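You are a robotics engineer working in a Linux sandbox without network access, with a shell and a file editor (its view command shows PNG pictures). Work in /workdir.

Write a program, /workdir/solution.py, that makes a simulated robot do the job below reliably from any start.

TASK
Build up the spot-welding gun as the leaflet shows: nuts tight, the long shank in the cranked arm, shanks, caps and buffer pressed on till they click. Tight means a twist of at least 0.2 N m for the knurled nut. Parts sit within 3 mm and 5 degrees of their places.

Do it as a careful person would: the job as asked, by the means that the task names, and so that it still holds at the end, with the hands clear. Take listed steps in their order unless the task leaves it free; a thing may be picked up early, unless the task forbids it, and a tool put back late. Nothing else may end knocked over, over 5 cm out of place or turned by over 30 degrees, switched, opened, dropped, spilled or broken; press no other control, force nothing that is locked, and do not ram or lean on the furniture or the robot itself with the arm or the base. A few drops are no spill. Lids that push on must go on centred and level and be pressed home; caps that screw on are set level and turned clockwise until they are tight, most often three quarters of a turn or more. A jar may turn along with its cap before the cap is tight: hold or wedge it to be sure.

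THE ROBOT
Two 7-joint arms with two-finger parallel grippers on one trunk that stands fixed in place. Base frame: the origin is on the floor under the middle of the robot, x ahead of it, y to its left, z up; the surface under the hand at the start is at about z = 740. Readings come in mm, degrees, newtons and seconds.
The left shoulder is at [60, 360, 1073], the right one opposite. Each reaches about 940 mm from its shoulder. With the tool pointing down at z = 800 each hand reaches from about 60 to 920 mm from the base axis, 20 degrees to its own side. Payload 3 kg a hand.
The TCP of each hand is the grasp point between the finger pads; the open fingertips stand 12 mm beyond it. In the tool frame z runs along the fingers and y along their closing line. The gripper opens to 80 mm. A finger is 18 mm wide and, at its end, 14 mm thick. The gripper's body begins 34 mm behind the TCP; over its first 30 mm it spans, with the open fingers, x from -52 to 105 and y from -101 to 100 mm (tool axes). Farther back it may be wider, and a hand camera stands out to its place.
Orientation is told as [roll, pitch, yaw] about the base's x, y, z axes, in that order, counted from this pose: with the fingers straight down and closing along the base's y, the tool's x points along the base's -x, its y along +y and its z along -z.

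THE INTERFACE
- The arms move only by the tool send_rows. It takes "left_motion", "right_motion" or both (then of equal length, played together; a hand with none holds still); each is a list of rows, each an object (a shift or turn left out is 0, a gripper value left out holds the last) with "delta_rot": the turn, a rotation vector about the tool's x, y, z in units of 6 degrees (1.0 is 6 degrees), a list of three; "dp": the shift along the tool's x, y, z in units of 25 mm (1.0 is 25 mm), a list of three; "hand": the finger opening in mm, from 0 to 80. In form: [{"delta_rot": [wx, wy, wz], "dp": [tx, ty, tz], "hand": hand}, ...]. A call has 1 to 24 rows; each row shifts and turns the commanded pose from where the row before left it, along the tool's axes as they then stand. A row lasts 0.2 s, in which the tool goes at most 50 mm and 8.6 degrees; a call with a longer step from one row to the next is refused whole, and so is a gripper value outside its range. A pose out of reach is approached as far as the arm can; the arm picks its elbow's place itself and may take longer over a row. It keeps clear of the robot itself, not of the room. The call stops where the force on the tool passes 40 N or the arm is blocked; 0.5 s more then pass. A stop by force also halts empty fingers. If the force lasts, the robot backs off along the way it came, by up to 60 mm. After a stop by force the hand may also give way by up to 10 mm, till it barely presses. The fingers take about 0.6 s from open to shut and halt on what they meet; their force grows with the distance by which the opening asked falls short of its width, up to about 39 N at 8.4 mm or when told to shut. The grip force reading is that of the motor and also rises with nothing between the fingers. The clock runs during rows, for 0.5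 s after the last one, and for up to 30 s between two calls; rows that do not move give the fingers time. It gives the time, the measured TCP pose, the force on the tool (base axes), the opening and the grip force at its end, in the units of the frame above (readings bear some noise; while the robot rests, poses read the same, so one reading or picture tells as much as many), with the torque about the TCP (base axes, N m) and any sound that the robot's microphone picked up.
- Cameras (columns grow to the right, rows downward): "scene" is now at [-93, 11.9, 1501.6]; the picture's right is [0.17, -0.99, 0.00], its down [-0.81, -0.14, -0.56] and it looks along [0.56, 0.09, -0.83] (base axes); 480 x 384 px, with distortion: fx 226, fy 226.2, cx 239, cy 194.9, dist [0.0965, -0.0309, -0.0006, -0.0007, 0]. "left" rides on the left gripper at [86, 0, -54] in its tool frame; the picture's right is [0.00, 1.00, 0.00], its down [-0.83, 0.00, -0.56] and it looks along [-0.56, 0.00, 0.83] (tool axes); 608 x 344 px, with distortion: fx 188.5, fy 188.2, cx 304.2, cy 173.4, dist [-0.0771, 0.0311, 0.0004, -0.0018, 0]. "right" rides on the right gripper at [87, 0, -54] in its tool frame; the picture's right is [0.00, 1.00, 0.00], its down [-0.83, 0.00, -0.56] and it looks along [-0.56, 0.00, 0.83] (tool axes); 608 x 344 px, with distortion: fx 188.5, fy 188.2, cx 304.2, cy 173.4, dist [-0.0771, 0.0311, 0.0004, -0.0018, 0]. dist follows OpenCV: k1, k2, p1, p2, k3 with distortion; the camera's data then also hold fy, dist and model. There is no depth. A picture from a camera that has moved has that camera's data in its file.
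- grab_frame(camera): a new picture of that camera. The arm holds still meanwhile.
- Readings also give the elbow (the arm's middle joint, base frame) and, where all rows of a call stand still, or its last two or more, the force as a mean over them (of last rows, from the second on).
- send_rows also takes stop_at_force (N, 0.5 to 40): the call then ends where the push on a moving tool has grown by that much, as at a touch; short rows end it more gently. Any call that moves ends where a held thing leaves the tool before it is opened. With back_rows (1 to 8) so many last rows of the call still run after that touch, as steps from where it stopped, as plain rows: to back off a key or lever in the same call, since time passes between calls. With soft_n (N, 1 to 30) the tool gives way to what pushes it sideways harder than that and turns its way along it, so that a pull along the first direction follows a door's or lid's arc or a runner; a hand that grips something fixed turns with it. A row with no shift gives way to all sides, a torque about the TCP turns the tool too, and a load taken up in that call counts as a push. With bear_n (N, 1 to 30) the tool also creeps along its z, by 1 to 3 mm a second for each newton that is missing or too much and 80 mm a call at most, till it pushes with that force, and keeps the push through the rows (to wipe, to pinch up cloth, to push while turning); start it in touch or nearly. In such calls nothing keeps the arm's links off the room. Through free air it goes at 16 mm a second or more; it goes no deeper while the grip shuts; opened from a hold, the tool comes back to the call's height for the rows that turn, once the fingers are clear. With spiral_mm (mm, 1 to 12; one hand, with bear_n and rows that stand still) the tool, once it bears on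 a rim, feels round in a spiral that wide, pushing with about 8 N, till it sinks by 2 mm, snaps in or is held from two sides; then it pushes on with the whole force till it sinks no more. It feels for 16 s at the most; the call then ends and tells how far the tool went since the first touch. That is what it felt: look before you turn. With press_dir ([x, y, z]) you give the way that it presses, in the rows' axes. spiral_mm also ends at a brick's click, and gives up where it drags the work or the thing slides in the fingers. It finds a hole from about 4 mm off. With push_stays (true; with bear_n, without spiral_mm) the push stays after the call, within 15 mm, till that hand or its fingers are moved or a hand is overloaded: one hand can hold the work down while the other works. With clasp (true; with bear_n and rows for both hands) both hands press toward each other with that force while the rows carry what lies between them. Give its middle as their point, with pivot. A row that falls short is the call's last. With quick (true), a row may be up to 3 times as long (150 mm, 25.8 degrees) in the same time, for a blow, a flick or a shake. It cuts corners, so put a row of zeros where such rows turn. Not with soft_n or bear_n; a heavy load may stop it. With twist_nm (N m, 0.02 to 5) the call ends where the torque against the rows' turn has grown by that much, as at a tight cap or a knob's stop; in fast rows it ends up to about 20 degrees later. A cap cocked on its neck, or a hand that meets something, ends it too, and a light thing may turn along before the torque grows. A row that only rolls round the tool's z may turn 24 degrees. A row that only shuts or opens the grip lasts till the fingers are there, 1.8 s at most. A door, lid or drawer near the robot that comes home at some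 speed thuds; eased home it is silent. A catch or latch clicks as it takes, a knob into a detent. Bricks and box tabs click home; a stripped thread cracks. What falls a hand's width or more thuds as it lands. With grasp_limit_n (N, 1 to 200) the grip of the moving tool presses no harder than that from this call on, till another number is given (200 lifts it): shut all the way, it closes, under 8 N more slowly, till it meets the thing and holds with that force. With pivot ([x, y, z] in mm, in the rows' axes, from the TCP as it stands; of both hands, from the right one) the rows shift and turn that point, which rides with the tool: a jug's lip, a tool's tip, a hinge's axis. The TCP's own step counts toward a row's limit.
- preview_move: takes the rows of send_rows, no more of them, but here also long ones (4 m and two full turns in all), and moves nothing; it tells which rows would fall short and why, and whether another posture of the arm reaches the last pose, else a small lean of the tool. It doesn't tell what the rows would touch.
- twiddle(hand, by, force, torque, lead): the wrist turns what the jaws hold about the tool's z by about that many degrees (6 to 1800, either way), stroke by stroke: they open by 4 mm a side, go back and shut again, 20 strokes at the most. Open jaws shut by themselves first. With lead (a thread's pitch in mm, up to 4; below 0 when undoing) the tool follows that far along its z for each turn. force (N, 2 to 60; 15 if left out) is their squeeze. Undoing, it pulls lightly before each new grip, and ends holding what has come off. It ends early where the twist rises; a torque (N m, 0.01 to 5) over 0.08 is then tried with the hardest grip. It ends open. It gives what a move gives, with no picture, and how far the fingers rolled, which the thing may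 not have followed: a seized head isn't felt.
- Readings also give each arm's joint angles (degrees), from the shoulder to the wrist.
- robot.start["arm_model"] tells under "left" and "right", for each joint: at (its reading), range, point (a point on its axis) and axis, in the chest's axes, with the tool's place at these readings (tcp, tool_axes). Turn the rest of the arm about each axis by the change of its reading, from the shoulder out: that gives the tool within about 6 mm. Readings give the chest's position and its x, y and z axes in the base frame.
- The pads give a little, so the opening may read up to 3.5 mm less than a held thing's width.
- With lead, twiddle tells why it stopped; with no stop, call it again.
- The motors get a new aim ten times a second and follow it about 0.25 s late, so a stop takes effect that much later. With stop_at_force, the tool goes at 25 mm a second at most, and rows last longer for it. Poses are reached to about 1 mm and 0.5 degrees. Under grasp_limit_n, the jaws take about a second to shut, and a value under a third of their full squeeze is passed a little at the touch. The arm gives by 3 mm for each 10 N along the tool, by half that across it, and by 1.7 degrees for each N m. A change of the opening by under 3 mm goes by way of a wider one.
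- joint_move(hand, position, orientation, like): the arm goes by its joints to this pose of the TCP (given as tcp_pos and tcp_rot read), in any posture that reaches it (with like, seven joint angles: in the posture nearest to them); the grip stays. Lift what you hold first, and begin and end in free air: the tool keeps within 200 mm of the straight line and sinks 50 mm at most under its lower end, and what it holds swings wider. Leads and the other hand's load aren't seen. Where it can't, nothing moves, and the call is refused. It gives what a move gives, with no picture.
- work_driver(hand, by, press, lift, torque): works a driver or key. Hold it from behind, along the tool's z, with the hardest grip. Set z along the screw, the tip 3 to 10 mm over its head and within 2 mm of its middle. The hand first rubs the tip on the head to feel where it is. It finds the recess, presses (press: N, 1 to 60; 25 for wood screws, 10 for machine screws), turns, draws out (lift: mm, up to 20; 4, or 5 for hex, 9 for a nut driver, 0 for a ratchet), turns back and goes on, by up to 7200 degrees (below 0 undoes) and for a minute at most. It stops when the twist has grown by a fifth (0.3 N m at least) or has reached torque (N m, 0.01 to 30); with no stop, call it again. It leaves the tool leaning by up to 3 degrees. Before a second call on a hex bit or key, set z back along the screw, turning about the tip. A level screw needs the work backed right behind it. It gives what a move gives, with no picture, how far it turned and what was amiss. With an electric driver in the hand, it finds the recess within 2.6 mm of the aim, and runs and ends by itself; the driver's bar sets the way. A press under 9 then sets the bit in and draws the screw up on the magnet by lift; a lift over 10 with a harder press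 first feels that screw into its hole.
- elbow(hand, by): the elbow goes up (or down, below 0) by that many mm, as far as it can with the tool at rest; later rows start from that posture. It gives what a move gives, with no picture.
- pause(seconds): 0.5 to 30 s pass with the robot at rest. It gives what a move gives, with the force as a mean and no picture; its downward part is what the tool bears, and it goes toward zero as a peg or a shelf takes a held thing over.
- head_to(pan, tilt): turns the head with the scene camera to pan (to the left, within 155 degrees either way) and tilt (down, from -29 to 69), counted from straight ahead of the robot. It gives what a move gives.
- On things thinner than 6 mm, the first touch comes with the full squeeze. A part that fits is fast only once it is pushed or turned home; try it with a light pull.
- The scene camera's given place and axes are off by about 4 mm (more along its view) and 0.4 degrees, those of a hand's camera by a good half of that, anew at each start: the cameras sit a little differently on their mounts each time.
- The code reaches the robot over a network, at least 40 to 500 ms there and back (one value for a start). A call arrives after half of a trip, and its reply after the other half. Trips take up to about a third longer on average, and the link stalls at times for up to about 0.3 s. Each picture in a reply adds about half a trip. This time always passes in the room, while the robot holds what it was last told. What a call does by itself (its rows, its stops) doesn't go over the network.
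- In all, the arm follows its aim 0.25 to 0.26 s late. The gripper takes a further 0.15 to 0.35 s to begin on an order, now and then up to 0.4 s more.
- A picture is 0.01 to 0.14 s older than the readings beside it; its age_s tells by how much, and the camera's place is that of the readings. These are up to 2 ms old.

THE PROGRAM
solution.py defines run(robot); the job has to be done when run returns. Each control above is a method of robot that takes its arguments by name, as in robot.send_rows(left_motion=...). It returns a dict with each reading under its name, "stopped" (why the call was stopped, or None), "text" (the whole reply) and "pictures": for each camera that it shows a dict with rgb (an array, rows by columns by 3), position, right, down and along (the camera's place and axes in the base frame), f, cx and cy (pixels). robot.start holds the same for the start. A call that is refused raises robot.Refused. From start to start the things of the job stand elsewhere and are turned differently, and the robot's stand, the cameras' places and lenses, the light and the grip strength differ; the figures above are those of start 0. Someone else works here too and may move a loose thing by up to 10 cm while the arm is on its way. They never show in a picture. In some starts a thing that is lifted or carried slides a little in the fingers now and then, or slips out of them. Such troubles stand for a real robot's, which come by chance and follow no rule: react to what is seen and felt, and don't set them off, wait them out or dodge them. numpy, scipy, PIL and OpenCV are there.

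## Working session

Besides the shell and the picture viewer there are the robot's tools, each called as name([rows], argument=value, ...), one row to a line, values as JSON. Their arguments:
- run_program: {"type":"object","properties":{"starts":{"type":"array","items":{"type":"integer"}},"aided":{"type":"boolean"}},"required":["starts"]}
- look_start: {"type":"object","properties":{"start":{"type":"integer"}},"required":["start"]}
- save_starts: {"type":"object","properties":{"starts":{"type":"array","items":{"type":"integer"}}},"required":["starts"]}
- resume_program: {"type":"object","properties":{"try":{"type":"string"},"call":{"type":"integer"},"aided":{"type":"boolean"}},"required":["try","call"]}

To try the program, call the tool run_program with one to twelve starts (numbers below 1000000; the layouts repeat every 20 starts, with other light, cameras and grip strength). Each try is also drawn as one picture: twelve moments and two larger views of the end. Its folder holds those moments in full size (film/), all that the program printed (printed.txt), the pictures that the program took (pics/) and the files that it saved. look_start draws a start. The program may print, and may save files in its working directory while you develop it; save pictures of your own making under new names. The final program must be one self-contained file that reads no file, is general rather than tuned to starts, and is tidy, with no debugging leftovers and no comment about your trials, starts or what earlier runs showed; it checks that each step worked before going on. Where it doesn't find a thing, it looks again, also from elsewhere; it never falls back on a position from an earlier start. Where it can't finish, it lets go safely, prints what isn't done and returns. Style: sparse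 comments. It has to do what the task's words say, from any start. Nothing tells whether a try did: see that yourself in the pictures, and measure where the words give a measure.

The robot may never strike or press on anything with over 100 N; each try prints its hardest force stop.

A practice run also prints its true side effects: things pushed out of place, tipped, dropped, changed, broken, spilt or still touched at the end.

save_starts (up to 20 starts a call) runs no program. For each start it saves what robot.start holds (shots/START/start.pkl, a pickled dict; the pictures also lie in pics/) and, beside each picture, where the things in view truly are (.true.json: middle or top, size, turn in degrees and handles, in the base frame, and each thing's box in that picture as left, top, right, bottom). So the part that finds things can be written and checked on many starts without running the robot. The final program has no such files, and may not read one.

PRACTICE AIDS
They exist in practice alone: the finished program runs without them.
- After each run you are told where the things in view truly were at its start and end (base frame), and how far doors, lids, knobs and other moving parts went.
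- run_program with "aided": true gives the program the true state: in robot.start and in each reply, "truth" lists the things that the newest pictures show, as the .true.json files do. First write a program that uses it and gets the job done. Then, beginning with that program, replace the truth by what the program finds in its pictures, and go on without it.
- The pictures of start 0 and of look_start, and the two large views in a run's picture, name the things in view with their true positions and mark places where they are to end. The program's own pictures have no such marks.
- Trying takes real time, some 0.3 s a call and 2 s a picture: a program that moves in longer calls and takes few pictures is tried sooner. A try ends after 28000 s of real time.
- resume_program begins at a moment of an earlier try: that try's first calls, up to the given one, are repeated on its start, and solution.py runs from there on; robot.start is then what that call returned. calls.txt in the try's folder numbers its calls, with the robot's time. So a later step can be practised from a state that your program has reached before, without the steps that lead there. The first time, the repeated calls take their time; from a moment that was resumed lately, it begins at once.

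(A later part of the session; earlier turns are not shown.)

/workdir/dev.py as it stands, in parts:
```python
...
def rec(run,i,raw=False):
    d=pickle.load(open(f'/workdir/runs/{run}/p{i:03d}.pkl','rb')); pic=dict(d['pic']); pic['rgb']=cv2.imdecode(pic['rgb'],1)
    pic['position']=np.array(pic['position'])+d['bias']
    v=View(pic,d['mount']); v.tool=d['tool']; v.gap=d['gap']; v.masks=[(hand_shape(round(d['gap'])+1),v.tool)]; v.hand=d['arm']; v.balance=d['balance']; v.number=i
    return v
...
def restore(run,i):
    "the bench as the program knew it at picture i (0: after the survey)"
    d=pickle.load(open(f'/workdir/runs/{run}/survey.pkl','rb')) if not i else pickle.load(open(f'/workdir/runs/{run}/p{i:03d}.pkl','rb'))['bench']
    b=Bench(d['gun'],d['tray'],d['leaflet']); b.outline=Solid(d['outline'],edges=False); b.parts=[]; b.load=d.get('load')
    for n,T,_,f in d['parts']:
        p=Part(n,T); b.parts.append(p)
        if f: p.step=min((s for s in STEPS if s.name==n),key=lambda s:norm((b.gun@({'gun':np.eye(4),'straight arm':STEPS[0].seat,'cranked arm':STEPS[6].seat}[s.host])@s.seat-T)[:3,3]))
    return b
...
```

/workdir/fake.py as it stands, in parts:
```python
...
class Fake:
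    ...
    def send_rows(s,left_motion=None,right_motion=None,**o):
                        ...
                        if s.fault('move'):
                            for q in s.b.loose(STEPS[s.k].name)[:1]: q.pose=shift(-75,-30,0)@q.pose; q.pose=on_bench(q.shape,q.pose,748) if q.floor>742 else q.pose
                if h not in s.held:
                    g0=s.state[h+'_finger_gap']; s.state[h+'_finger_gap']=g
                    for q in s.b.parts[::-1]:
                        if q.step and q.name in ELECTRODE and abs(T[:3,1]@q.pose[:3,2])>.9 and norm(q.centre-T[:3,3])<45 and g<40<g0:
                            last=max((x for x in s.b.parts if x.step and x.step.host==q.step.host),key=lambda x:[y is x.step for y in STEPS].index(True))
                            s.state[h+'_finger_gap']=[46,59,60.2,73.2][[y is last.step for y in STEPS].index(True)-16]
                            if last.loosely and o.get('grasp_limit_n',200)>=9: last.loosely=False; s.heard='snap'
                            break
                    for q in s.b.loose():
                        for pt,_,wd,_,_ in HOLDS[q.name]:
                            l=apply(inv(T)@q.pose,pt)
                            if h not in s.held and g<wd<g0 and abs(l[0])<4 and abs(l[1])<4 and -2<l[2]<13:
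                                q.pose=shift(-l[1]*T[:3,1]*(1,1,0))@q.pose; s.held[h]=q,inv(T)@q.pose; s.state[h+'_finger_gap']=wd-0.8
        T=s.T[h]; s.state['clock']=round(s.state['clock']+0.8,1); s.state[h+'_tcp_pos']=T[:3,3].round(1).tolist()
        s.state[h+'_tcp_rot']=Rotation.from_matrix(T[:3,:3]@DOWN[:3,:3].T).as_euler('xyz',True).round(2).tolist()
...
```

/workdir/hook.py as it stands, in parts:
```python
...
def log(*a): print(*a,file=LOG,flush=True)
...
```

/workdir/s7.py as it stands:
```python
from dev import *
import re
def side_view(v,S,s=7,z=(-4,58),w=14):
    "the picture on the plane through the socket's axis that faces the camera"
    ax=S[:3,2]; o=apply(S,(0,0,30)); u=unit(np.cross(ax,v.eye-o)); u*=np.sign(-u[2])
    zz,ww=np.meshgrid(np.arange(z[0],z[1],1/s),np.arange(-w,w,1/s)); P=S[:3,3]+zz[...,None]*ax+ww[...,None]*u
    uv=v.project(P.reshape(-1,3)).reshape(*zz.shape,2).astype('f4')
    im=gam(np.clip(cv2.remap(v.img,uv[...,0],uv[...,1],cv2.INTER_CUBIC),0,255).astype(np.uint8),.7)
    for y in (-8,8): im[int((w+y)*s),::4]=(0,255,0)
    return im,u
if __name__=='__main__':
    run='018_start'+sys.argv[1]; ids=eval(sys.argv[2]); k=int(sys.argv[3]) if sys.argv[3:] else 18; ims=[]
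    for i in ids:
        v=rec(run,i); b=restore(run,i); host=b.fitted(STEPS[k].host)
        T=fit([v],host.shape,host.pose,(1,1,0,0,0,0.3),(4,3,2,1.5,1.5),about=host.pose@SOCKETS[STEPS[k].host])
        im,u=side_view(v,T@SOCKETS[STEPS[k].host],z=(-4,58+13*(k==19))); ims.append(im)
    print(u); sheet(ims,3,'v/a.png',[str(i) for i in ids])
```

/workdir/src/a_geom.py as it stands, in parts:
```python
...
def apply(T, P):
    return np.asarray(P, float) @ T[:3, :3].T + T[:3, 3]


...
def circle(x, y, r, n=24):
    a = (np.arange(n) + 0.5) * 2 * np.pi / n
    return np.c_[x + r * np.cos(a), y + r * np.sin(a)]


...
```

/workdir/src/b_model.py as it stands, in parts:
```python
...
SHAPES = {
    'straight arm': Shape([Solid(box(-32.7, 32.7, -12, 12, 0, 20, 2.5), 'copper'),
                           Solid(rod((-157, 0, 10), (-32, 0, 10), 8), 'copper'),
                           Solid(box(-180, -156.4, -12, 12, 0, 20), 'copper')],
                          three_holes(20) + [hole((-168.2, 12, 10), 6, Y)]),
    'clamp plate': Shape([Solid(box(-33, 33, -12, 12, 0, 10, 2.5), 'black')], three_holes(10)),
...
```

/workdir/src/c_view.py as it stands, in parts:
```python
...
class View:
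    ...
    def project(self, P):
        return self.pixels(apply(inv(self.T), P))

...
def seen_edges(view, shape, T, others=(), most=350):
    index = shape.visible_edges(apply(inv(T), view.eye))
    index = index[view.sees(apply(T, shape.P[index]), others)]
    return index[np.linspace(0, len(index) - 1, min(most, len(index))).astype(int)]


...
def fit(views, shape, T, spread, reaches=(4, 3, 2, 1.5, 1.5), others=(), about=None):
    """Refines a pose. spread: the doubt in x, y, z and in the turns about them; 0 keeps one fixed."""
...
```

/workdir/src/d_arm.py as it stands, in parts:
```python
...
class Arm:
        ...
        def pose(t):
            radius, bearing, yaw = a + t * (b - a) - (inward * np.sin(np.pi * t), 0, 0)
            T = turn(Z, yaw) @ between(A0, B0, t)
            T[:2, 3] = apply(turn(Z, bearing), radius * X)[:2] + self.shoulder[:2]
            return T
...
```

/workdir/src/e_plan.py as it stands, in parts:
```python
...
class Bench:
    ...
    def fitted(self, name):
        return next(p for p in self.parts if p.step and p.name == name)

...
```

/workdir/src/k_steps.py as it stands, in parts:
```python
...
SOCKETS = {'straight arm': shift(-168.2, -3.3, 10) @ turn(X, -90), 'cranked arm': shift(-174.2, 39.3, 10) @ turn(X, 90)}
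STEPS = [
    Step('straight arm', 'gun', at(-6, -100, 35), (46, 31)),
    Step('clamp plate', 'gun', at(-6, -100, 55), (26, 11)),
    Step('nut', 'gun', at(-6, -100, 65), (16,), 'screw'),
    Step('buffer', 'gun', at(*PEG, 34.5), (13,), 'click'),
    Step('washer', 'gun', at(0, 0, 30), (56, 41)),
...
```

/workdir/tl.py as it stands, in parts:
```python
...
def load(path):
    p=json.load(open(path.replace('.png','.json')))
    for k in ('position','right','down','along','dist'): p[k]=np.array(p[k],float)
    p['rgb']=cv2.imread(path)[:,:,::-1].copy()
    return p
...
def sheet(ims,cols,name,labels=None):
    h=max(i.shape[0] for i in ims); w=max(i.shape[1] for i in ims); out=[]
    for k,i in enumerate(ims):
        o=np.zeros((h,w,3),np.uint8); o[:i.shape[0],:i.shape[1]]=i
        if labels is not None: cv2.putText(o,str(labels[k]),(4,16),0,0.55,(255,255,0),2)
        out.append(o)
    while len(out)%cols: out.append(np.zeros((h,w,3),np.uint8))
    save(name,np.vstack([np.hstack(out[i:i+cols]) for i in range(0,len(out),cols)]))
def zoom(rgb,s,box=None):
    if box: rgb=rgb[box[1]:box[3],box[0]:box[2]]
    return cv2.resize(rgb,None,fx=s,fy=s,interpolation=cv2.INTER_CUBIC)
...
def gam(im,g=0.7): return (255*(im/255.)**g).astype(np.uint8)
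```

```bash
cd /workdir; for f in runs/017*/log.txt runs/018*/log.txt runs/016*/log.txt; do awk -v f=${f:5:11} '/^STEP/{s=$2} /heard/ && /pop/{print f, s, $0}' $f; done | sed -E 's/ t[0-9.]+ \[[^]]*\]//; s/q\[[^]]*\]//; s/_start//; s/grasp_limit_n/lim/' | cut -c1-150
```

```text
01740 18     [1299] r 5 {'lim': 3} r[0.1 0.1 90.3] F[-2.3 0.5 2.7] M[-0.03 0.03 -0.07] gap 60.1 gf 3.6  {'heard': 'snap pop'}
01740 19     [1370] r 3  r[0.0 7.9 0.2] F[-0.1 1.0 -0.8] M[0.0 0.03 -0.01] gap 14.8 gf 25.9  {'heard': 'pop'}
01744 18     [1087] l 4  r[-0.1 -0.1 0.1] F[0.7 -0.1 -0.8] M[0.0 0.0 0.01] gap 14.6 gf 40.6  {'heard': 'pop'}
01744 18     [1103] l 5 {'lim': 3} r[0.1 10.0 -90.0] F[-0.4 1.2 3.9] M[0.05 0.01 0.0] gap 60.8 gf 4.2  {'heard': 'snap pop'}
01744 19     [1173] l 5 {'lim': 3} r[0.1 -0.2 -90.5] F[2.6 0.7 1.7] M[0.0 -0.05 0.17] gap 73.1 gf 6.3  {'heard': 'snap pop'}
01744 19     [1237] l 5 {'lim': 200} r[0.3 0.1 -0.2] F[-0.9 -0.3 -0.4] M[0.01 0.0 0.03] gap 14.8 gf 41.1  {'heard': 'pop'}
01744 19     [1266] l 5 {'lim': 6} r[0.2 -0.2 -90.9] F[0.1 0.6 0.0] M[0.03 -0.04 0.04] gap 73.5 gf 4.7  {'heard': 'snap pop'}
01744 19     [1282] l 3  r[0.1 0.2 -0.1] F[0.1 -0.2 1.6] M[0.04 0.02 0.03] gap 14.7 gf 41.1  {'heard': 'pop'}
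01746 18     [1123] l 5 {'lim': 3} r[0.0 0.2 -90.1] F[0.1 0.8 0.0] M[-0.01 -0.04 0.02] gap 60.2 gf 2.8  {'heard': 'snap pop'}
01746 19     [1175] l 3  r[0.1 -0.1 0.0] F[0.6 0.3 -1.1] M[0.01 0.01 0.0] gap 14.8 gf 30.8  {'heard': 'pop'}
01746 19     [1188] l 5 {'lim': 3} r[0.0 0.0 -91.0] F[0.8 0.4 -1.1] M[0.02 -0.01 -0.02] gap 73.6 gf 2.0  {'heard': 'snap pop'}
01746 19     [1305] l 3  r[-0.2 -0.3 0.0] F[-0.3 1.9 0.0] M[0.0 -0.01 -0.01] gap 15.2 gf 30.9  {'heard': 'pop'}
01747 18     [1102] l 5 {'lim': 12} r[-0.1 10.0 90.4] F[-1.1 -0.2 -0.5] M[0.0 0.0 -0.03] gap 59.7 gf 11.9  {'heard': 'snap pop'}
01748 18     [1332] l 5 {'lim': 6} r[0.2 9.8 89.9] F[-1.1 1.0 -0.3] M[0.0 -0.05 0.0] gap 60.1 gf 8.0  {'heard': 'snap pop'}
01750 18     [1368] l 5 {'lim': 12} r[0.2 10.1 89.8] F[-0.3 -0.4 3.4] M[-0.02 0.05 0.01] gap 59.9 gf 11.9  {'heard': 'snap pop'}
01750 19     [1434] l 3  r[-0.1 7.6 0.0] F[-0.9 -0.2 -1.2] M[0.04 0.02 -0.01] gap 15.4 gf 20.4  {'heard': 'pop'}
01750 19     [2369] l 4  r[-3.4 1.2 15.1] F[0.6 0.3 -0.9] M[0.0 0.01 0.05] gap 14.9 gf 21.0  {'stopped': 'stopped in row 3 (left hand): the force on t
01751 18     [1124] l 5 {'lim': 6} r[0.1 10.0 -90.2] F[-2.8 -0.5 -0.9] M[-0.02 0.0 0.03] gap 60.4 gf 5.7  {'heard': 'snap pop'}
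01751 19     [1250] l 5 {'lim': 9} r[-0.1 10.2 -91.7] F[0.7 0.3 -0.3] M[-0.02 0.03 0.02] gap 73.2 gf 6.8  {'heard': 'snap pop'}
01751 19     [1266] l 5 {'lim': 200} r[0.1 0.1 -0.1] F[0.2 0.0 -0.8] M[-0.01 -0.01 0.0] gap 14.5 gf 40.9  {'heard': 'pop'}
01852 18     [380] l 5 {'lim': 6} r[1.1 10.1 -90.1] F[0.0 -0.8 -2.7] M[-0.02 0.08 0.01] gap 60.2 gf 7.5  {'heard': 'snap pop'}
01853 18     [335] l 5 {'lim': 12} r[1.2 0.3 -89.8] F[0.0 0.1 -3.5] M[0.02 0.14 0.04] gap 60.0 gf 10.7  {'heard': 'snap pop'}
01854 18     [527] l 5 {'lim': 12} r[-0.4 10.0 89.9] F[-1.4 -1.3 1.1] M[-0.06 0.06 0.06] gap 59.9 gf 12.2  {'heard': 'snap pop'}
01855 18     [349] r 5 {'lim': 12} r[-1.4 0.1 90.3] F[0.5 -0.5 -0.9] M[-0.03 0.16 0.04] gap 59.9 gf 11.4  {'heard': 'snap pop'}
01855 19     [807] r 5 {'lim': 200} r[0.6 -9.8 86.0] F[0.5 0.0 -0.9] M[0.04 -0.03 -0.02] gap 80.1 gf 0.0  {'heard': 'pop'}
01856 18     [333] l 5 {'lim': 12} r[2.2 0.1 -90.1] F[-2.6 -0.7 -2.4] M[-0.02 0.17 0.0] gap 60.3 gf 9.2  {'heard': 'snap pop'}
01857 18     [317] l 5 {'lim': 12} r[2.3 9.8 -89.6] F[-1.5 0.3 -0.3] M[-0.01 0.15 -0.03] gap 60.3 gf 8.1  {'heard': 'snap pop'}
01859 18     [398] l 3  r[-0.1 0.5 0.2] F[-0.2 -0.3 -0.1] M[0.01 0.05 0.0] gap 14.7 gf 43.4  {'heard': 'pop'}
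01860 18     [348] r 5 {'lim': 12} r[-0.6 -0.1 89.8] F[-2.4 -2.4 -0.8] M[0.03 0.15 -0.07] gap 60.2 gf 10.7  {'heard': 'snap pop'}
01861 18     [325] l 5 {'lim': 12} r[1.2 10.1 -89.7] F[-3.9 -1.3 0.1] M[-0.04 -0.02 -0.01] gap 59.9 gf 9.9  {'heard': 'snap pop'}
01863 18     [335] l 5 {'lim': 4} r[0.0 10.0 -89.6] F[-0.9 -0.7 0.9] M[0.02 -0.05 -0.07] gap 60.5 gf 5.8  {'heard': 'snap pop'}
01623 18     [725] l 3 {'lim': 12} r[0.2 10.0 -89.5] F[0.4 0.1 -0.4] M[0.0 -0.03 -0.04] gap 60.2 gf 11.2  {'heard': 'snap pop'}
01623 19     [812] l 3  r[-0.1 0.1 -89.1] F[1.7 6.7 0.0] M[-0.01 -0.03 -0.06] gap 0.1 gf 17.7  {'heard': 'pop'}
01623 19     [952] l 3  r[-0.1 -0.1 1.0] F[0.5 0.9 0.9] M[0.02 0.01 0.01] gap 15.3 gf 22.1  {'heard': 'pop'}
01623 19     [988] l 3 {'lim': 20} r[-0.4 10.1 -89.8] F[-0.3 0.0 -0.7] M[-0.07 -0.04 -0.04] gap 59.8 gf 21.3  {'heard': 'pop'}
01624 18     [470] l 3  r[-0.2 0.0 0.7] F[0.6 0.0 -1.3] M[0.02 0.0 0.0] gap 14.9 gf 34.1  {'heard': 'pop'}
01624 19     [575] l 3  r[-0.1 0.0 -89.4] F[1.4 2.5 0.8] M[0.01 0.0 -0.07] gap 0.0 gf 25.1  {'heard': 'pop'}
01624 19     [691] l 3 {'lim': 20} r[-0.1 10.2 -89.6] F[-1.5 -1.1 -0.6] M[0.01 -0.02 -0.05] gap 60.0 gf 18.8  {'heard': 'pop'}
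01624 19     [718] l 3  r[-0.1 0.0 0.4] F[-1.4 0.1 2.6] M[0.01 0.08 -0.02] gap 15.1 gf 28.8  {'heard': 'pop'}
01624 19     [754] l 3 {'lim': 20} r[0.1 10.4 -89.4] F[-1.1 0.3 0.5] M[0.04 -0.02 -0.02] gap 60.0 gf 18.9  {'heard': 'pop'}
01630 19     [602] l 3  r[0.0 0.1 -89.3] F[0.7 5.0 -0.2] M[0.02 -0.05 -0.06] gap 0.0 gf 18.5  {'heard': 'pop'}
01630 19     [732] l 3 {'lim': 39} r[0.0 9.9 90.0] F[-1.2 -0.1 -0.5] M[0.05 0.03 -0.04] gap 59.8 gf 25.8  {'heard': 'pop'}
01630 19     [751] l 5 {'lim': 30} r[-0.3 -0.1 0.4] F[-0.4 -1.2 0.4] M[-0.07 -0.02 0.07] gap 14.9 gf 26.8  {'heard': 'pop'}
01630 19     [792] l 3 {'lim': 39} r[0.0 10.1 90.6] F[-0.7 0.3 -0.8] M[0.01 -0.05 -0.02] gap 59.9 gf 26.2  {'heard': 'pop'}
```

```bash
cd /workdir; export OMP_NUM_THREADS=1; cat > s8.py <<'E'
from s7 import *
ims=[];lab=[]
for s in (52,53,54,55,56,57,60,61,63):
    run='018_start%d'%s; step=None; reg=None; n=0
    for l in open(f'runs/{run}/log.txt'):
        if l.startswith('STEP'): step=int(l.split()[1]); n=0
        if step in (18,19):
            if l.startswith('  register'): reg=int(l.split()[1][1:])
            if l.startswith('  pinch'):
                n+=1
                if n>1:
                    ok=l.count('snap')>l.count('pop'); v=rec(run,reg); b=restore(run,reg+1); host=b.fitted(STEPS[step].host)
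                    T=fit([v],host.shape,host.pose,(1,1,0,0,0,0.3),(4,3,2,1.5,1.5),about=host.pose@SOCKETS[STEPS[step].host])
                    im,u=side_view(v,T@SOCKETS[STEPS[step].host],s=5,z=(8,58),w=10); ims.append((ok,im,'%d p%d %s'%(s,reg,'OK' if ok else '')))
ims.sort(key=lambda o:-o[0]); sheet([o[1] for o in ims],6,'v/a.png',[o[2] for o in ims])
E
python s8.py
```

```text
(no output)
```

View /workdir/v/a.png

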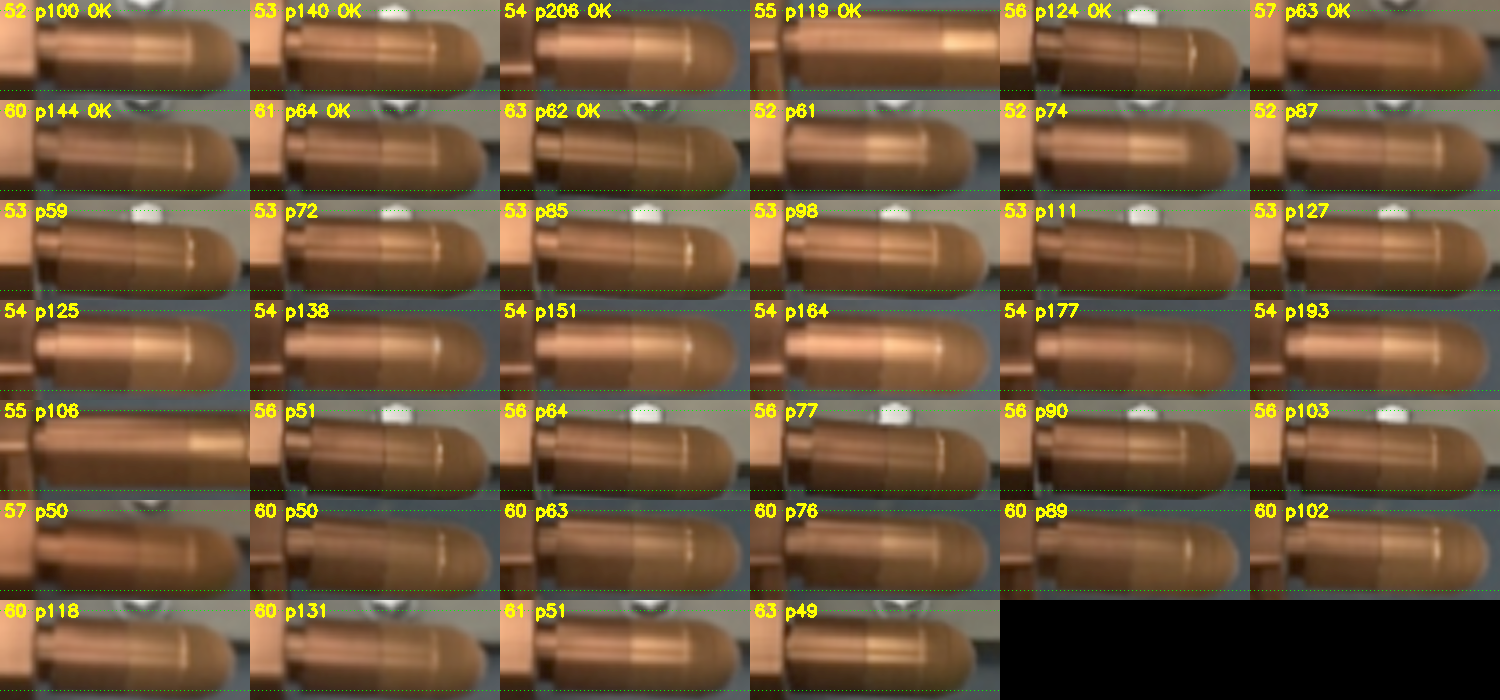

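```bash
cd /workdir; python lg.py 018_start5 | grep -v "pinch\|^SURVEY\|^END" | sed -E 's/ <T[^>]*>//g' | cut -c1-170 | awk '!/review/ || !/forgot \[\] found \[\]/'
```

```text
== 018_start52
STEP 0 straight arm t95.0 pic20
 !set_down
 !search side plate [724.2 599.7 746.4]
 !review 3 last p25 forgot [] found ['side plate [723.6 600.8 745.3] t0'] missing []
 !hold p28 0.85/0.78 [4.5 0.0 12.4] [2.5 27.3 -1.3] 
 !bring failed gap 15.9
 !set_down
 !search straight arm [775.9 -200.0 757.0]
 !review 3 last p31 forgot [] found ['straight arm [781.4 -203.4 750.5] t0'] missing []
STEP 16 short shank t542.2 pic44
 choose 10.4 relay R3/0 y89 short shank [498.2 -104.4 756.3] t89 7s
 !set_down
 !search short shank [400.4 250.1 748.7]
 !review 3 last p49 forgot [] found ['short shank [405.6 248.9 748.1] t89'] missing []
STEP 7 large bush t1083.3 pic113
 !push calls 37 at [-0.1 0.7 2.0] drop 3 misses [-0.2 1.3] [-0.1 0.8] [] pitch 0
STEP 19 cap t1487.0 pic139
 !TOO LONG
== 018_start53
STEP 0 straight arm t86.0 pic20
 !set_down
 !search clamp plate [451.6 -299.6 746.0]
 !review 3 last p25 forgot [] found ['clamp plate [450.2 -298.9 745.6] t0'] missing []
 !search straight arm [426.6 186.7 751.0]
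 !review 3 last p29 forgot [] found ['straight arm [464.3 278.3 750.1] t0'] missing []
 !take failed
STEP 16 short shank t445.4 pic42
 choose 9.1 relay R2/0 y89 short shank [548.0 -153.8 756.9] t89 5s
 !set_down
 !search short shank [450.7 275.1 749.0]
 !review 3 last p47 forgot [] found ['short shank [460.6 280.0 747.9] t89'] missing []
STEP 18 cap t539.1 pic50
 !search cap [584.9 264.7 775.0]
 !review 3 last p126 forgot [] found ['cap [587.7 264.4 785.0] t89'] missing []
 !not fast ['snap', 'pop']
STEP 4 washer t917.0 pic142
 !travel failed right [644.9 91.3 857.3] [673.7 -33.0 874.6] stopped in row 9 (right hand): the held thing left the tool; the commanded pose is now the measured one
 !bring failed gap 0.2
 !search washer [673.7 -33.0 775.0]
 !review 3 last p147 forgot [] found ['washer [680.2 -109.0 742.4] t0'] missing []
 !push calls 40 at [-4.2 1.5 8.6] drop 8 misses [0.2 -0.3] [-1.6 0.3] [0.7 1.6] [] pitch 17
STEP 6 cranked arm t1026.8 pic151
 !hold p154 1.17/0.70 [0.5 -0.0 11.4] [-0.6 0.0 -0.2] 
STEP 9 pin t1229.5 pic167
 !seen [173, 174, 175] h3.3 q0.73 
 !not fast []
 choose 19.4 drag left [11.5 27.7] True pin [708.2 82.2 793.6] t0 2s
 !search pin [710.8 89.8 775.0]
 !review 3 last p180 forgot [] found ['pin [708.9 82.4 792.4] t0'] missing []
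 !seen [] h0.0 q0.05 
 !seen [183, 184] h2.0 q0.82 
STEP 17 long shank t1437.5 pic189
 !not true [-1.9 -0.1 16.3]
 !not true [-0.8 -0.8 16.4]
 !set_down
 !search long shank [449.9 200.3 750.4]
 !review 3 last p198 forgot [] found ['long shank [450.1 199.4 747.9] t91'] missing []
 !TOO LONG
== 018_start54
STEP 0 straight arm t91.8 pic20
 !push calls 28 at [-0.1 -0.4 -0.1] drop 0 misses [0.3 -0.8] [] pitch 0
STEP 1 clamp plate t194.2 pic25
 !search clamp plate [407.6 430.2 745.3]
 !take failed
 !search clamp plate [461.2 -127.2 739.9]
 !unwind left [-162.6 63.9 132.1 158.8 -43.0 78.9 -8.7]
 !review 26 last p96 forgot [] found ['clamp plate [356.8 377.3 745.7] t0'] missing []
 choose 9.7 drag right [-45.0 0.0] True clamp plate [356.8 377.3 745.7] t0 6s
 !search clamp plate [313.1 378.2 745.6]
 !review 3 last p100 forgot [] found ['clamp plate [311.2 376.7 744.8] t0'] missing []
 !unwind right [-163.0 63.2 131.9 158.8 -42.7 78.5 -8.9]
STEP 16 short shank t860.1 pic108
 choose 9.1 relay R2/0 y89 short shank [397.7 -54.3 756.4] t89 7s
 !set_down
 !search short shank [325.3 -49.6 748.4]
 !review 3 last p113 forgot [] found ['short shank [336.2 -43.3 748.0] t89'] missing []
STEP 18 cap t967.7 pic116
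 !search cap [434.8 364.2 775.0]
 !review 3 last p192 forgot [] found ['cap [435.9 363.9 784.7] t89'] missing []
 !not fast ['snap', 'pop']
STEP 6 cranked arm t1500.3 pic222
 !TOO LONG
== 018_start55
STEP 16 short shank t387.9 pic33
 choose 10.0 relay R2/0 y89 short shank [447.6 -203.6 756.3] t89 6s
 !set_down
 !search short shank [350.4 148.9 748.3]
 !review 3 last p38 forgot [] found ['short shank [361.9 148.6 748.4] t95'] missing []
STEP 6 cranked arm t657.6 pic54
 !set_down
 !search side plate [349.8 74.8 746.3]
 !review 3 last p59 forgot [] found ['side plate [349.1 74.9 745.0] t0'] missing []
STEP 13 shunt t1001.0 pic81
 !hold p85 0.58/0.69 [-9.6 -1.4 3.3] [1.4 3.8 11.3] 
 !not true [-4.7 -16.3 -5.9]
 !set_down
 !search shunt [350.6 -49.6 746.2]
 !review 3 last p88 forgot [] found ['shunt [351.9 -39.3 747.8] t0'] missing []
STEP 20 check
 !seen [126, 127] h0.2 q0.45 
== 018_start56
STEP 16 short shank t422.3 pic33
 choose 8.8 relay R3/0 y89 short shank [506.0 -156.5 756.6] t89 6s
 !set_down
 !search short shank [374.0 225.5 749.0]
 !review 3 last p38 forgot [] found ['short shank [376.7 229.3 748.0] t89'] missing []
STEP 18 cap t551.3 pic42
 !search cap [533.4 264.4 775.0]
 !review 8 last p123 forgot [] found ['cap [538.0 264.5 784.4] t89'] missing []
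 !not fast ['snap', 'pop']
STEP 7 large bush t1103.5 pic137
 !push calls 38 at [-0.4 1.2 2.4] drop 3 misses [0.2 1.2] [0.2 1.2] [] pitch 0
STEP 13 shunt t1342.6 pic155
 choose 6.9 drag left [31.8 31.8] True shunt [631.6 300.3 747.9] t0 6s
 !search shunt [634.8 302.6 747.9]
 !review 3 last p159 forgot [] found ['shunt [635.0 304.0 747.5] t0'] missing []
 choose 7.0 drag left [31.8 31.8] True shunt [635.0 304.0 747.5] t0 6s
 !search shunt [667.5 334.2 747.6]
 !review 3 last p163 forgot [] found ['shunt [666.1 334.0 747.9] t0'] missing []
 !travel failed left [553.1 136.8 852.7] [682.9 380.5 841.0] None
 !bring failed gap 0.2
 !search shunt [682.9 380.5 775.0]
 !review 3 last p168 forgot [] found ['shunt [654.6 322.7 747.9] t0'] missing []
 !push calls 26 at [0.9 -0.0 2.2] drop 0 misses [0.3 -1.3] [-0.4 0.2] [] pitch 1
 !hold p172 0.60/0.77 [-11.5 1.1 3.5] [0.6 0.0 -13.8] 
 !not true [3.0 20.3 -1.6]
 !set_down
 !TOO LONG
== 018_start57
STEP 16 short shank t451.9 pic33
 choose 12.3 relay R0/0 y-268 short shank [459.6 -108.8 756.0] t89 8s
 !set_down
 !search short shank [349.6 100.6 747.7]
 !review 3 last p38 forgot [] found ['short shank [356.5 100.5 747.8] t89'] missing []
STEP 7 large bush t914.3 pic74
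 !push calls 30 at [-0.0 -0.4 5.3] drop 3 misses [0.4 -0.1] [] pitch 0
STEP 20 check
 !seen [110, 111] h2.3 q0.76 
 !press pin ['snap']
 !seen [112, 113] h2.2 q0.80 
 !press pin ['snap']
== 018_start58
STEP 16 short shank t426.0 pic33
 choose 8.5 relay R2/0 y-269 short shank [497.5 -105.0 756.2] t89 6s
 !set_down
 !search short shank [375.1 74.2 748.5]
 !review 3 last p38 forgot [] found ['short shank [385.2 80.0 748.0] t89'] missing []
STEP 13 shunt t983.1 pic76
 !hold p80 1.10/0.72 [0.6 -0.5 -3.0] [-3.7 1.9 -1.3] 
STEP 20 check
 !seen [96, 97] h3.2 q0.50 
 !press pin ['snap']
 !seen [98, 99] h2.4 q0.86 
 !press pin ['snap']
== 018_start59
STEP 0 straight arm t89.0 pic20
 !set_down
 !search clamp plate [450.7 -176.0 745.7]
 !review 3 last p25 forgot [] found ['clamp plate [450.4 -175.7 744.9] t0'] missing []
STEP 1 clamp plate t218.2 pic30
 !travel failed left [545.8 97.6 858.4] [544.4 84.8 860.3] stopped in row 9 (left hand): the held thing left the tool; the commanded pose is now the measured one
 !bring failed gap 0.0
 !search clamp plate [544.4 84.8 775.0]
 !review 8 last p40 forgot [] found ['clamp plate [500.1 -47.5 744.9] t0'] missing []
 choose 19.3 drag right [-0.0 -15.0] True clamp plate [500.1 -47.5 744.9] t0 6s
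 !search clamp plate [500.7 -60.2 744.9]
 !review 3 last p44 forgot ['nut [469.1 -48.0 747.7] t0'] found ['clamp plate [500.5 -60.8 745.2] t0', 'nut [464.4 -45.3 747.1] t0'] missing []
 !search clamp plate [500.5 -60.7 745.2]
 !review 3 last p48 forgot [] found ['clamp plate [500.4 -61.0 745.2] t0'] missing []
 !take failed
STEP 16 short shank t572.4 pic56
 choose 8.9 relay L6/0 y-97 short shank [549.9 -130.4 756.4] t89 6s
 !set_down
 !search short shank [424.4 274.7 748.5]
 !review 3 last p61 forgot [] found ['short shank [424.9 274.5 747.9] t89'] missing []
STEP 6 cranked arm t793.2 pic76
 !travel failed left [678.6 147.9 886.5] [443.5 444.1 841.3] None
 !bring failed gap 0.0
 !search cranked arm [443.5 444.1 775.0]
 !review 3 last p81 forgot [] found ['cranked arm [433.4 472.5 760.7] t0'] missing []
STEP 7 large bush t880.0 pic86
 !push calls 39 at [-0.2 0.1 3.5] drop 3 misses [0.3 0.1] [-0.2 0.1] [0.0 -0.1] [] pitch 0
STEP 13 shunt t1123.4 pic104
 !hold p107 1.72/0.61 [5.1 -0.6 1.0] [3.4 -0.2 -5.5] 
 !push calls 30 at [-1.3 -1.9 3.0] drop 0 misses [-1.2 -0.1] [1.0 0.2] [] pitch 4
 !hold p109 0.75/0.62 [-11.1 -1.2 -1.6] [-4.6 -2.2 13.4] 
 !not true [-5.5 -21.2 6.4]
 !set_down
 !travel failed left [552.1 510.1 774.8] [552.8 512.0 861.6] stopped in row 14 (left hand): the held thing left the tool; the commanded pose is now the measured one
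 !search shunt [552.8 512.0 775.0]
 !review 8 last p117 forgot [] found ['shunt [736.9 387.9 747.2] t0'] missing []
STEP 20 check
 !seen [139, 140] h3.3 q0.56 
 !press pin ['snap']
 !seen [141, 142] h2.0 q0.82 
 !press pin ['snap']
```

```bash
cd /workdir; python lg.py 018_start6 | grep -v "pinch\|^SURVEY\|^END" | sed -E 's/ <T[^>]*>//g; s/; the commanded.*//' | cut -c1-170 | awk '!/review/ || !/forgot \[\] found \[\]/' | grep -v -A4 "XXXX" | awk '/^STEP/{skip=($2==16 && c++!=2)} /^==/{skip=0} !skip'; grep -n "force on the tool passed\|40 N" runs/018_start55/log.txt | cut -c1-330; grep -h "hub p" runs/018*/log.txt | tr '\n' ';' | cut -c1-900
```

```text
== 018_start60
STEP 0 straight arm t83.7 pic20
 !push failed calls 22 at [-0.4 -0.9 7.5] drop 0 misses  [] pitch 1
STEP 1 clamp plate t211.8 pic26
 !search clamp plate [352.7 302.2 744.9]
 !review 3 last p30 forgot [] found ['clamp plate [427.0 325.0 744.7] t0'] missing []
 !take failed
STEP 18 cap t508.1 pic41
 !search cap [435.6 265.0 775.0]
 !review 3 last p117 forgot [] found ['cap [437.7 264.9 783.9] t89'] missing []
 !not fast ['snap', 'pop']
STEP 7 large bush t1114.6 pic155
 !push calls 47 at [0.3 -0.1 3.6] drop 3 misses [-0.5 -0.4] [-0.6 -0.5] [0.1 -0.6] [0.1 -0.3] [] pitch 10
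STEP 19 cap t1525.7 pic183
 !TOO LONG
== 018_start61
STEP 13 shunt t1018.1 pic93
 !hold p97 0.78/0.68 [-6.1 -0.6 2.1] [-1.5 1.9 -7.2] 
 !not true [2.1 11.1 0.7]
 !set_down
 !search shunt [449.7 225.1 744.9]
 !review 3 last p100 forgot [] found ['shunt [447.8 221.3 747.9] t0'] missing ['sleeve']
 !hold p104 0.63/0.70 [-6.8 -0.5 3.2] [0.5 3.4 8.2] 
 !not true [-3.4 -11.1 -4.1]
 !set_down
 !search shunt [450.8 175.2 746.5]
 !review 3 last p107 forgot [] found ['shunt [448.0 182.7 747.7] t0'] missing ['sleeve']
STEP 20 check
 !seen [128, 129] h2.4 q0.88 
 !press pin ['snap']
 !seen [130, 131] h2.2 q0.85 
 !press pin ['snap']
== 018_start62
STEP 0 straight arm t83.9 pic20
 !search straight arm [321.7 68.1 750.4]
 !review 3 last p24 forgot [] found ['straight arm [285.4 50.7 750.3] t0'] missing []
 !take failed
 !push failed calls 45 at [0.3 -2.0 38.3] drop 0 misses [0.1 0.2] [-1.2 -1.3] [0.5 -0.8] [-2.0 1.8] [-1.6 -0.1] [-0.3 1.7] [0.9 0.1] [1.6 1.7] [1.6 -0.5] [] pitch 0
 !push failed calls 32 at [-2.0 -0.4 27.6] drop 0 misses [-1.2 0.7] [0.1 -0.0] [] pitch 11
 !set_down
 !search straight arm [449.9 301.0 752.2]
 !review 3 last p32 forgot [] found ['straight arm [452.1 289.7 750.5] t0'] missing []
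 !push calls 27 at [-1.4 0.4 0.3] drop 0 misses [0.8 -0.6] [] pitch 1
STEP 2 nut t407.2 pic41
 !search nut [305.1 -83.3 747.7]
 !review 3 last p45 forgot ['nut [309.7 -233.5 747.7] t0', 'nut [381.6 -17.3 747.9] t0'] found ['nut [305.2 -94.1 747.3] t0', 'nut [382.1 -27.2 747.3] t0 <T[-1.1 
 !review 26 last p68 forgot [] found ['nut [310.1 -233.6 747.6] t0'] missing []
 !take failed
STEP 18 cap t1326.7 pic101
 !search cap [452.9 -300.9 756.2]
 !review 3 last p105 forgot [] found ['long shank [455.3 -250.7 755.9] t89', 'cap [452.9 -300.8 755.9] t89'] missing ['nut']
 !take failed
 !search cap [452.9 -300.8 755.9]
 !review 3 last p109 forgot [] found ['cap [452.3 -300.9 755.8] t89'] missing ['nut']
 !take failed
 !push failed calls 48 at [-0.4 -0.3 8.2] drop 0 misses [-0.1 -0.6] [-0.4 1.6] [-0.3 -0.2] [1.4 -0.4] [1.1 0.7] [-2.0 -0.2] [-0.2 -2.4] [-2.0 -2.3] [-2.5 0.1] [] pitch 29
 !TOO LONG
== 018_start63
STEP 16 short shank t409.6 pic33
 choose 12.1 relay R2/0 y89 short shank [448.2 -104.1 756.3] t89 7s
 !set_down
 !search short shank [351.2 100.2 748.6]
 !review 3 last p38 forgot [] found ['short shank [358.5 100.0 747.9] t89'] missing []
STEP 7 large bush t818.2 pic73
 choose 35.9 relay R-36/0 y89 large bush [646.8 -196.1 752.4] t180 17s
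 !set_down
 !unwind right [85.4 27.7 -14.0 110.4 -45.0 65.1 -48.3]
 !travel failed right [338.8 156.2 782.9] [504.7 -191.7 958.7] stopped in row 16 (right hand): the held thing left the tool
 !search large bush [504.7 -191.7 775.0]
 !review 3 last p78 forgot [] found ['large bush [568.1 -250.4 759.6] t73'] missing []
STEP 8 small bush t966.0 pic83
 !push calls 19 at [-0.6 0.5 3.5] drop 3 misses [0.0 -0.4] [0.3 1.1] [] pitch 0
STEP 13 shunt t1114.7 pic94
 !search shunt [619.7 524.4 747.8]
 !review 3 last p98 forgot [] found ['shunt [552.9 472.6 747.9] t0'] missing []
 !take failed
 !push calls 29 at [-0.1 -2.1 1.6] drop 0 misses [0.2 0.4] [0.7 -1.3] [] pitch 0
 !hold p102 0.86/0.76 [-0.6 -0.1 -4.3] [5.1 -4.0 -1.5] 
 !not true [-0.1 0.7 2.5]
 !set_down
 !search shunt [700.5 549.9 750.3]
 !review 3 last p105 forgot [] found ['shunt [699.3 547.6 747.6] t0'] missing []
STEP 20 check
 !seen [125, 126] h2.5 q0.50 
 !press pin ['snap']
 !seen [127, 128] h2.2 q0.80 
 !press pin ['snap']
999:    [647] l 14 {'stop_at_force': 3} t1055.7 [302.5 -37.4 753.0] r[-0.1 -4.0 -89.9] F[-0.8 0.5 -0.7] M[-0.03 0.05 0.01] gap 16.1 gf 30.3 q[40 28 13 142 -25 8 -14] {'stopped': 'stopped in row 14 (left hand): the force on the tool passed its limit at 40 N (the readings are from after the stop); the commanded pose is now the mea
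  hub p114 [1.0 -0.5] -1.5;  hub p157 [-0.0 0.4] 0.5;  hub p65 [-0.9 0.1] 0.2;  hub p138 [1.4 1.1] 0.5;  hub p139 [1.6 1.8] 1.0;  hub p140 [1.1 0.1] -0.3;  hub p141 [2.4 -0.2] -0.3;  hub p75 [0.8 0.1] -0.2;  hub p59 [1.5 1.4] 0.3;  hub p60 [1.4 2.0] 0.2;  hub p61 [-0.7 2.2] 1.3;  hub p62 [-0.1 0.0] -0.9;  hub p87 [1.4 2.1] 0.4;  hub p88 [1.7 2.3] -1.8;  hub p89 [0.8 0.2] 1.1;  hub p90 [1.1 -0.3] -0.4;  hub p156 [1.8 2.6] 3.4;  hub p157 [1.1 1.9] 3.0;  hub p158 [0.3 0.7] 0.6;  hub p159 [-1.2 0.7] 0.4;  hub p78 [0.3 1.0] 0.5;  hub p79 [1.0 0.3] 0.5;
```

```bash
cd /workdir; export OMP_NUM_THREADS=1; cat > sh2.py <<'E'
"python sh2.py RUN 'start:pic start:pic ...' [scale cols w h plain]"
from dev import *
a=sys.argv; s,cols,w,h=(int(x) for x in (a[3:7] or (2,3,240,200))); ims=[]
for it_ in a[2].split():
    st,i=it_.split(':'); i=int(i); run=f'{a[1]}_start{st}'; I=pickle.load(open(f'runs/{run}/items.pkl','rb')); v=rec(run,i); it=I.get(i,[])[-1:]
    c=v.project(apply(it[-1][1],SHAPES[it[-1][0]].centre)) if it else v.size/2
    lo=np.clip(c-np.array((w,h))/2,0,v.size-(w,h)).astype(int); bx=np.r_[lo,lo+(w,h)]
    if it and not a[7:]:
        im=gam(zoom(np.clip(v.img,0,255).astype(np.uint8),s,list(bx)),.7); n,T,_=it[0]
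        for p in (v.project(apply(T,SHAPES[n].P[seen_edges(v,SHAPES[n],T,(),500)]))-lo+.5)*s-.5: cv2.circle(im,(int(p[0]*8),int(p[1]*8)),6,(0,255,0),-1,cv2.LINE_AA,3)
    else: im=gam(zoom(np.clip(v.img,0,255).astype(np.uint8),s,list(bx)),.7)
    ims.append(im)
sheet(ims,cols,'v/a.png',a[2].split())
E
python sh2.py 018 "55:84 55:85 55:91 61:96 61:97 61:104 56:172 59:109 63:102" 2 3 250 170; python lg.py 018_start55 13 | sed -E 's/ <T[^>]*>//g' | cut -c1-150;  python lg.py 018_start61 13 | grep -E "hold|take|push|true|seen" | cut -c1-150
```

```text
STEP 13 shunt t1001.0 pic81
 choose 1.5 fit L0/0 y18 shunt [608.3 481.3 747.6] t0 0s
  approach p82 q0.73 off [0.3 -0.1 0.1] -0.5 
  take gap 16.4/16.0 q0.47 
  register p84 host [-1.4 0.5 35.0] -0.4 
  hold p84 1.47/0.69 [1.1 -0.4 -0.5] [0.4 -0.2 -1.8] 
  push calls 13 at [-1.2 0.1 1.9] drop 0 misses  [] pitch 1
 !hold p85 0.58/0.69 [-9.6 -1.4 3.3] [1.4 3.8 11.3] 
 !not true [-4.7 -16.3 -5.9]
 !set_down
 !search shunt [350.6 -49.6 746.2]
 !review 3 last p88 forgot [] found ['shunt [351.9 -39.3 747.8] t0'] missing []
 choose 1.1 fit R0/0 y-267 shunt [351.9 -39.3 747.8] t0 0s
  approach p89 q0.79 off [0.1 -0.2 -0.2] -0.1 
  take gap 16.3/16.0 q0.66 
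  register p91 host [-1.4 0.1 35.0] -0.6 
  hold p91 1.17/0.78 [-0.0 0.3 -1.1] [2.0 -0.6 0.2] 
  push calls 16 at [0.1 0.3 0.5] drop 0 misses  [] pitch 2
  hold p92 1.02/0.80 [0.1 0.1 -1.2] [1.6 -0.3 0.1] 
  seen [93] h1.1 q0.84 
  fast []
  take gap 16.4/16.0 q0.50  <T[-0.5 1.3 -0.6] t0 y-3>
  hold p96 1.35/0.68 [0.6 0.5 -0.2] [-0.9 -1.2 1.1]  <T[0.0 1.7 -0.7] t0 y-1>
  push calls 15 at [1.4 -1.0 0.8] drop 0 misses  [] pitch 1
 !hold p97 0.78/0.68 [-6.1 -0.6 2.1] [-1.5 1.9 -7.2]  <T[-5.0 -1.4 10.0] t11 y-7>
 !not true [2.1 11.1 0.7]
  take gap 16.7/16.0 q0.68  <T[-0.9 0.6 -1.1] t0 y-0>
  hold p103 1.02/0.70 [0.4 -0.4 -0.7] [0.4 0.2 -0.1]  <T[-0.6 0.2 -1.7] t0 y0>
  push calls 20 at [0.3 0.4 2.6] drop 0 misses  [] pitch 0
 !hold p104 0.63/0.70 [-6.8 -0.5 3.2] [0.5 3.4 8.2]  <T[3.0 5.3 11.2] t14 y8>
 !not true [-3.4 -11.1 -4.1]
  take gap 15.0/15.0 q0.64  <T[-0.5 1.3 -0.7] t0 y1>
  hold p110 1.11/0.71 [0.7 -0.3 -1.0] [-0.8 0.5 -0.7]  <T[-0.8 1.0 -1.6] t0 y-0>
  push calls 15 at [0.4 -0.4 1.1] drop 0 misses  [] pitch 1
  hold p111 1.03/0.74 [0.1 -0.1 -0.2] [-0.3 0.2 0.0]  <T[-0.5 0.4 -1.9] t0 y0>
  seen [112] h1.3 q0.81  <T[-0.9 1.4 -0.0] t0 y0>
```

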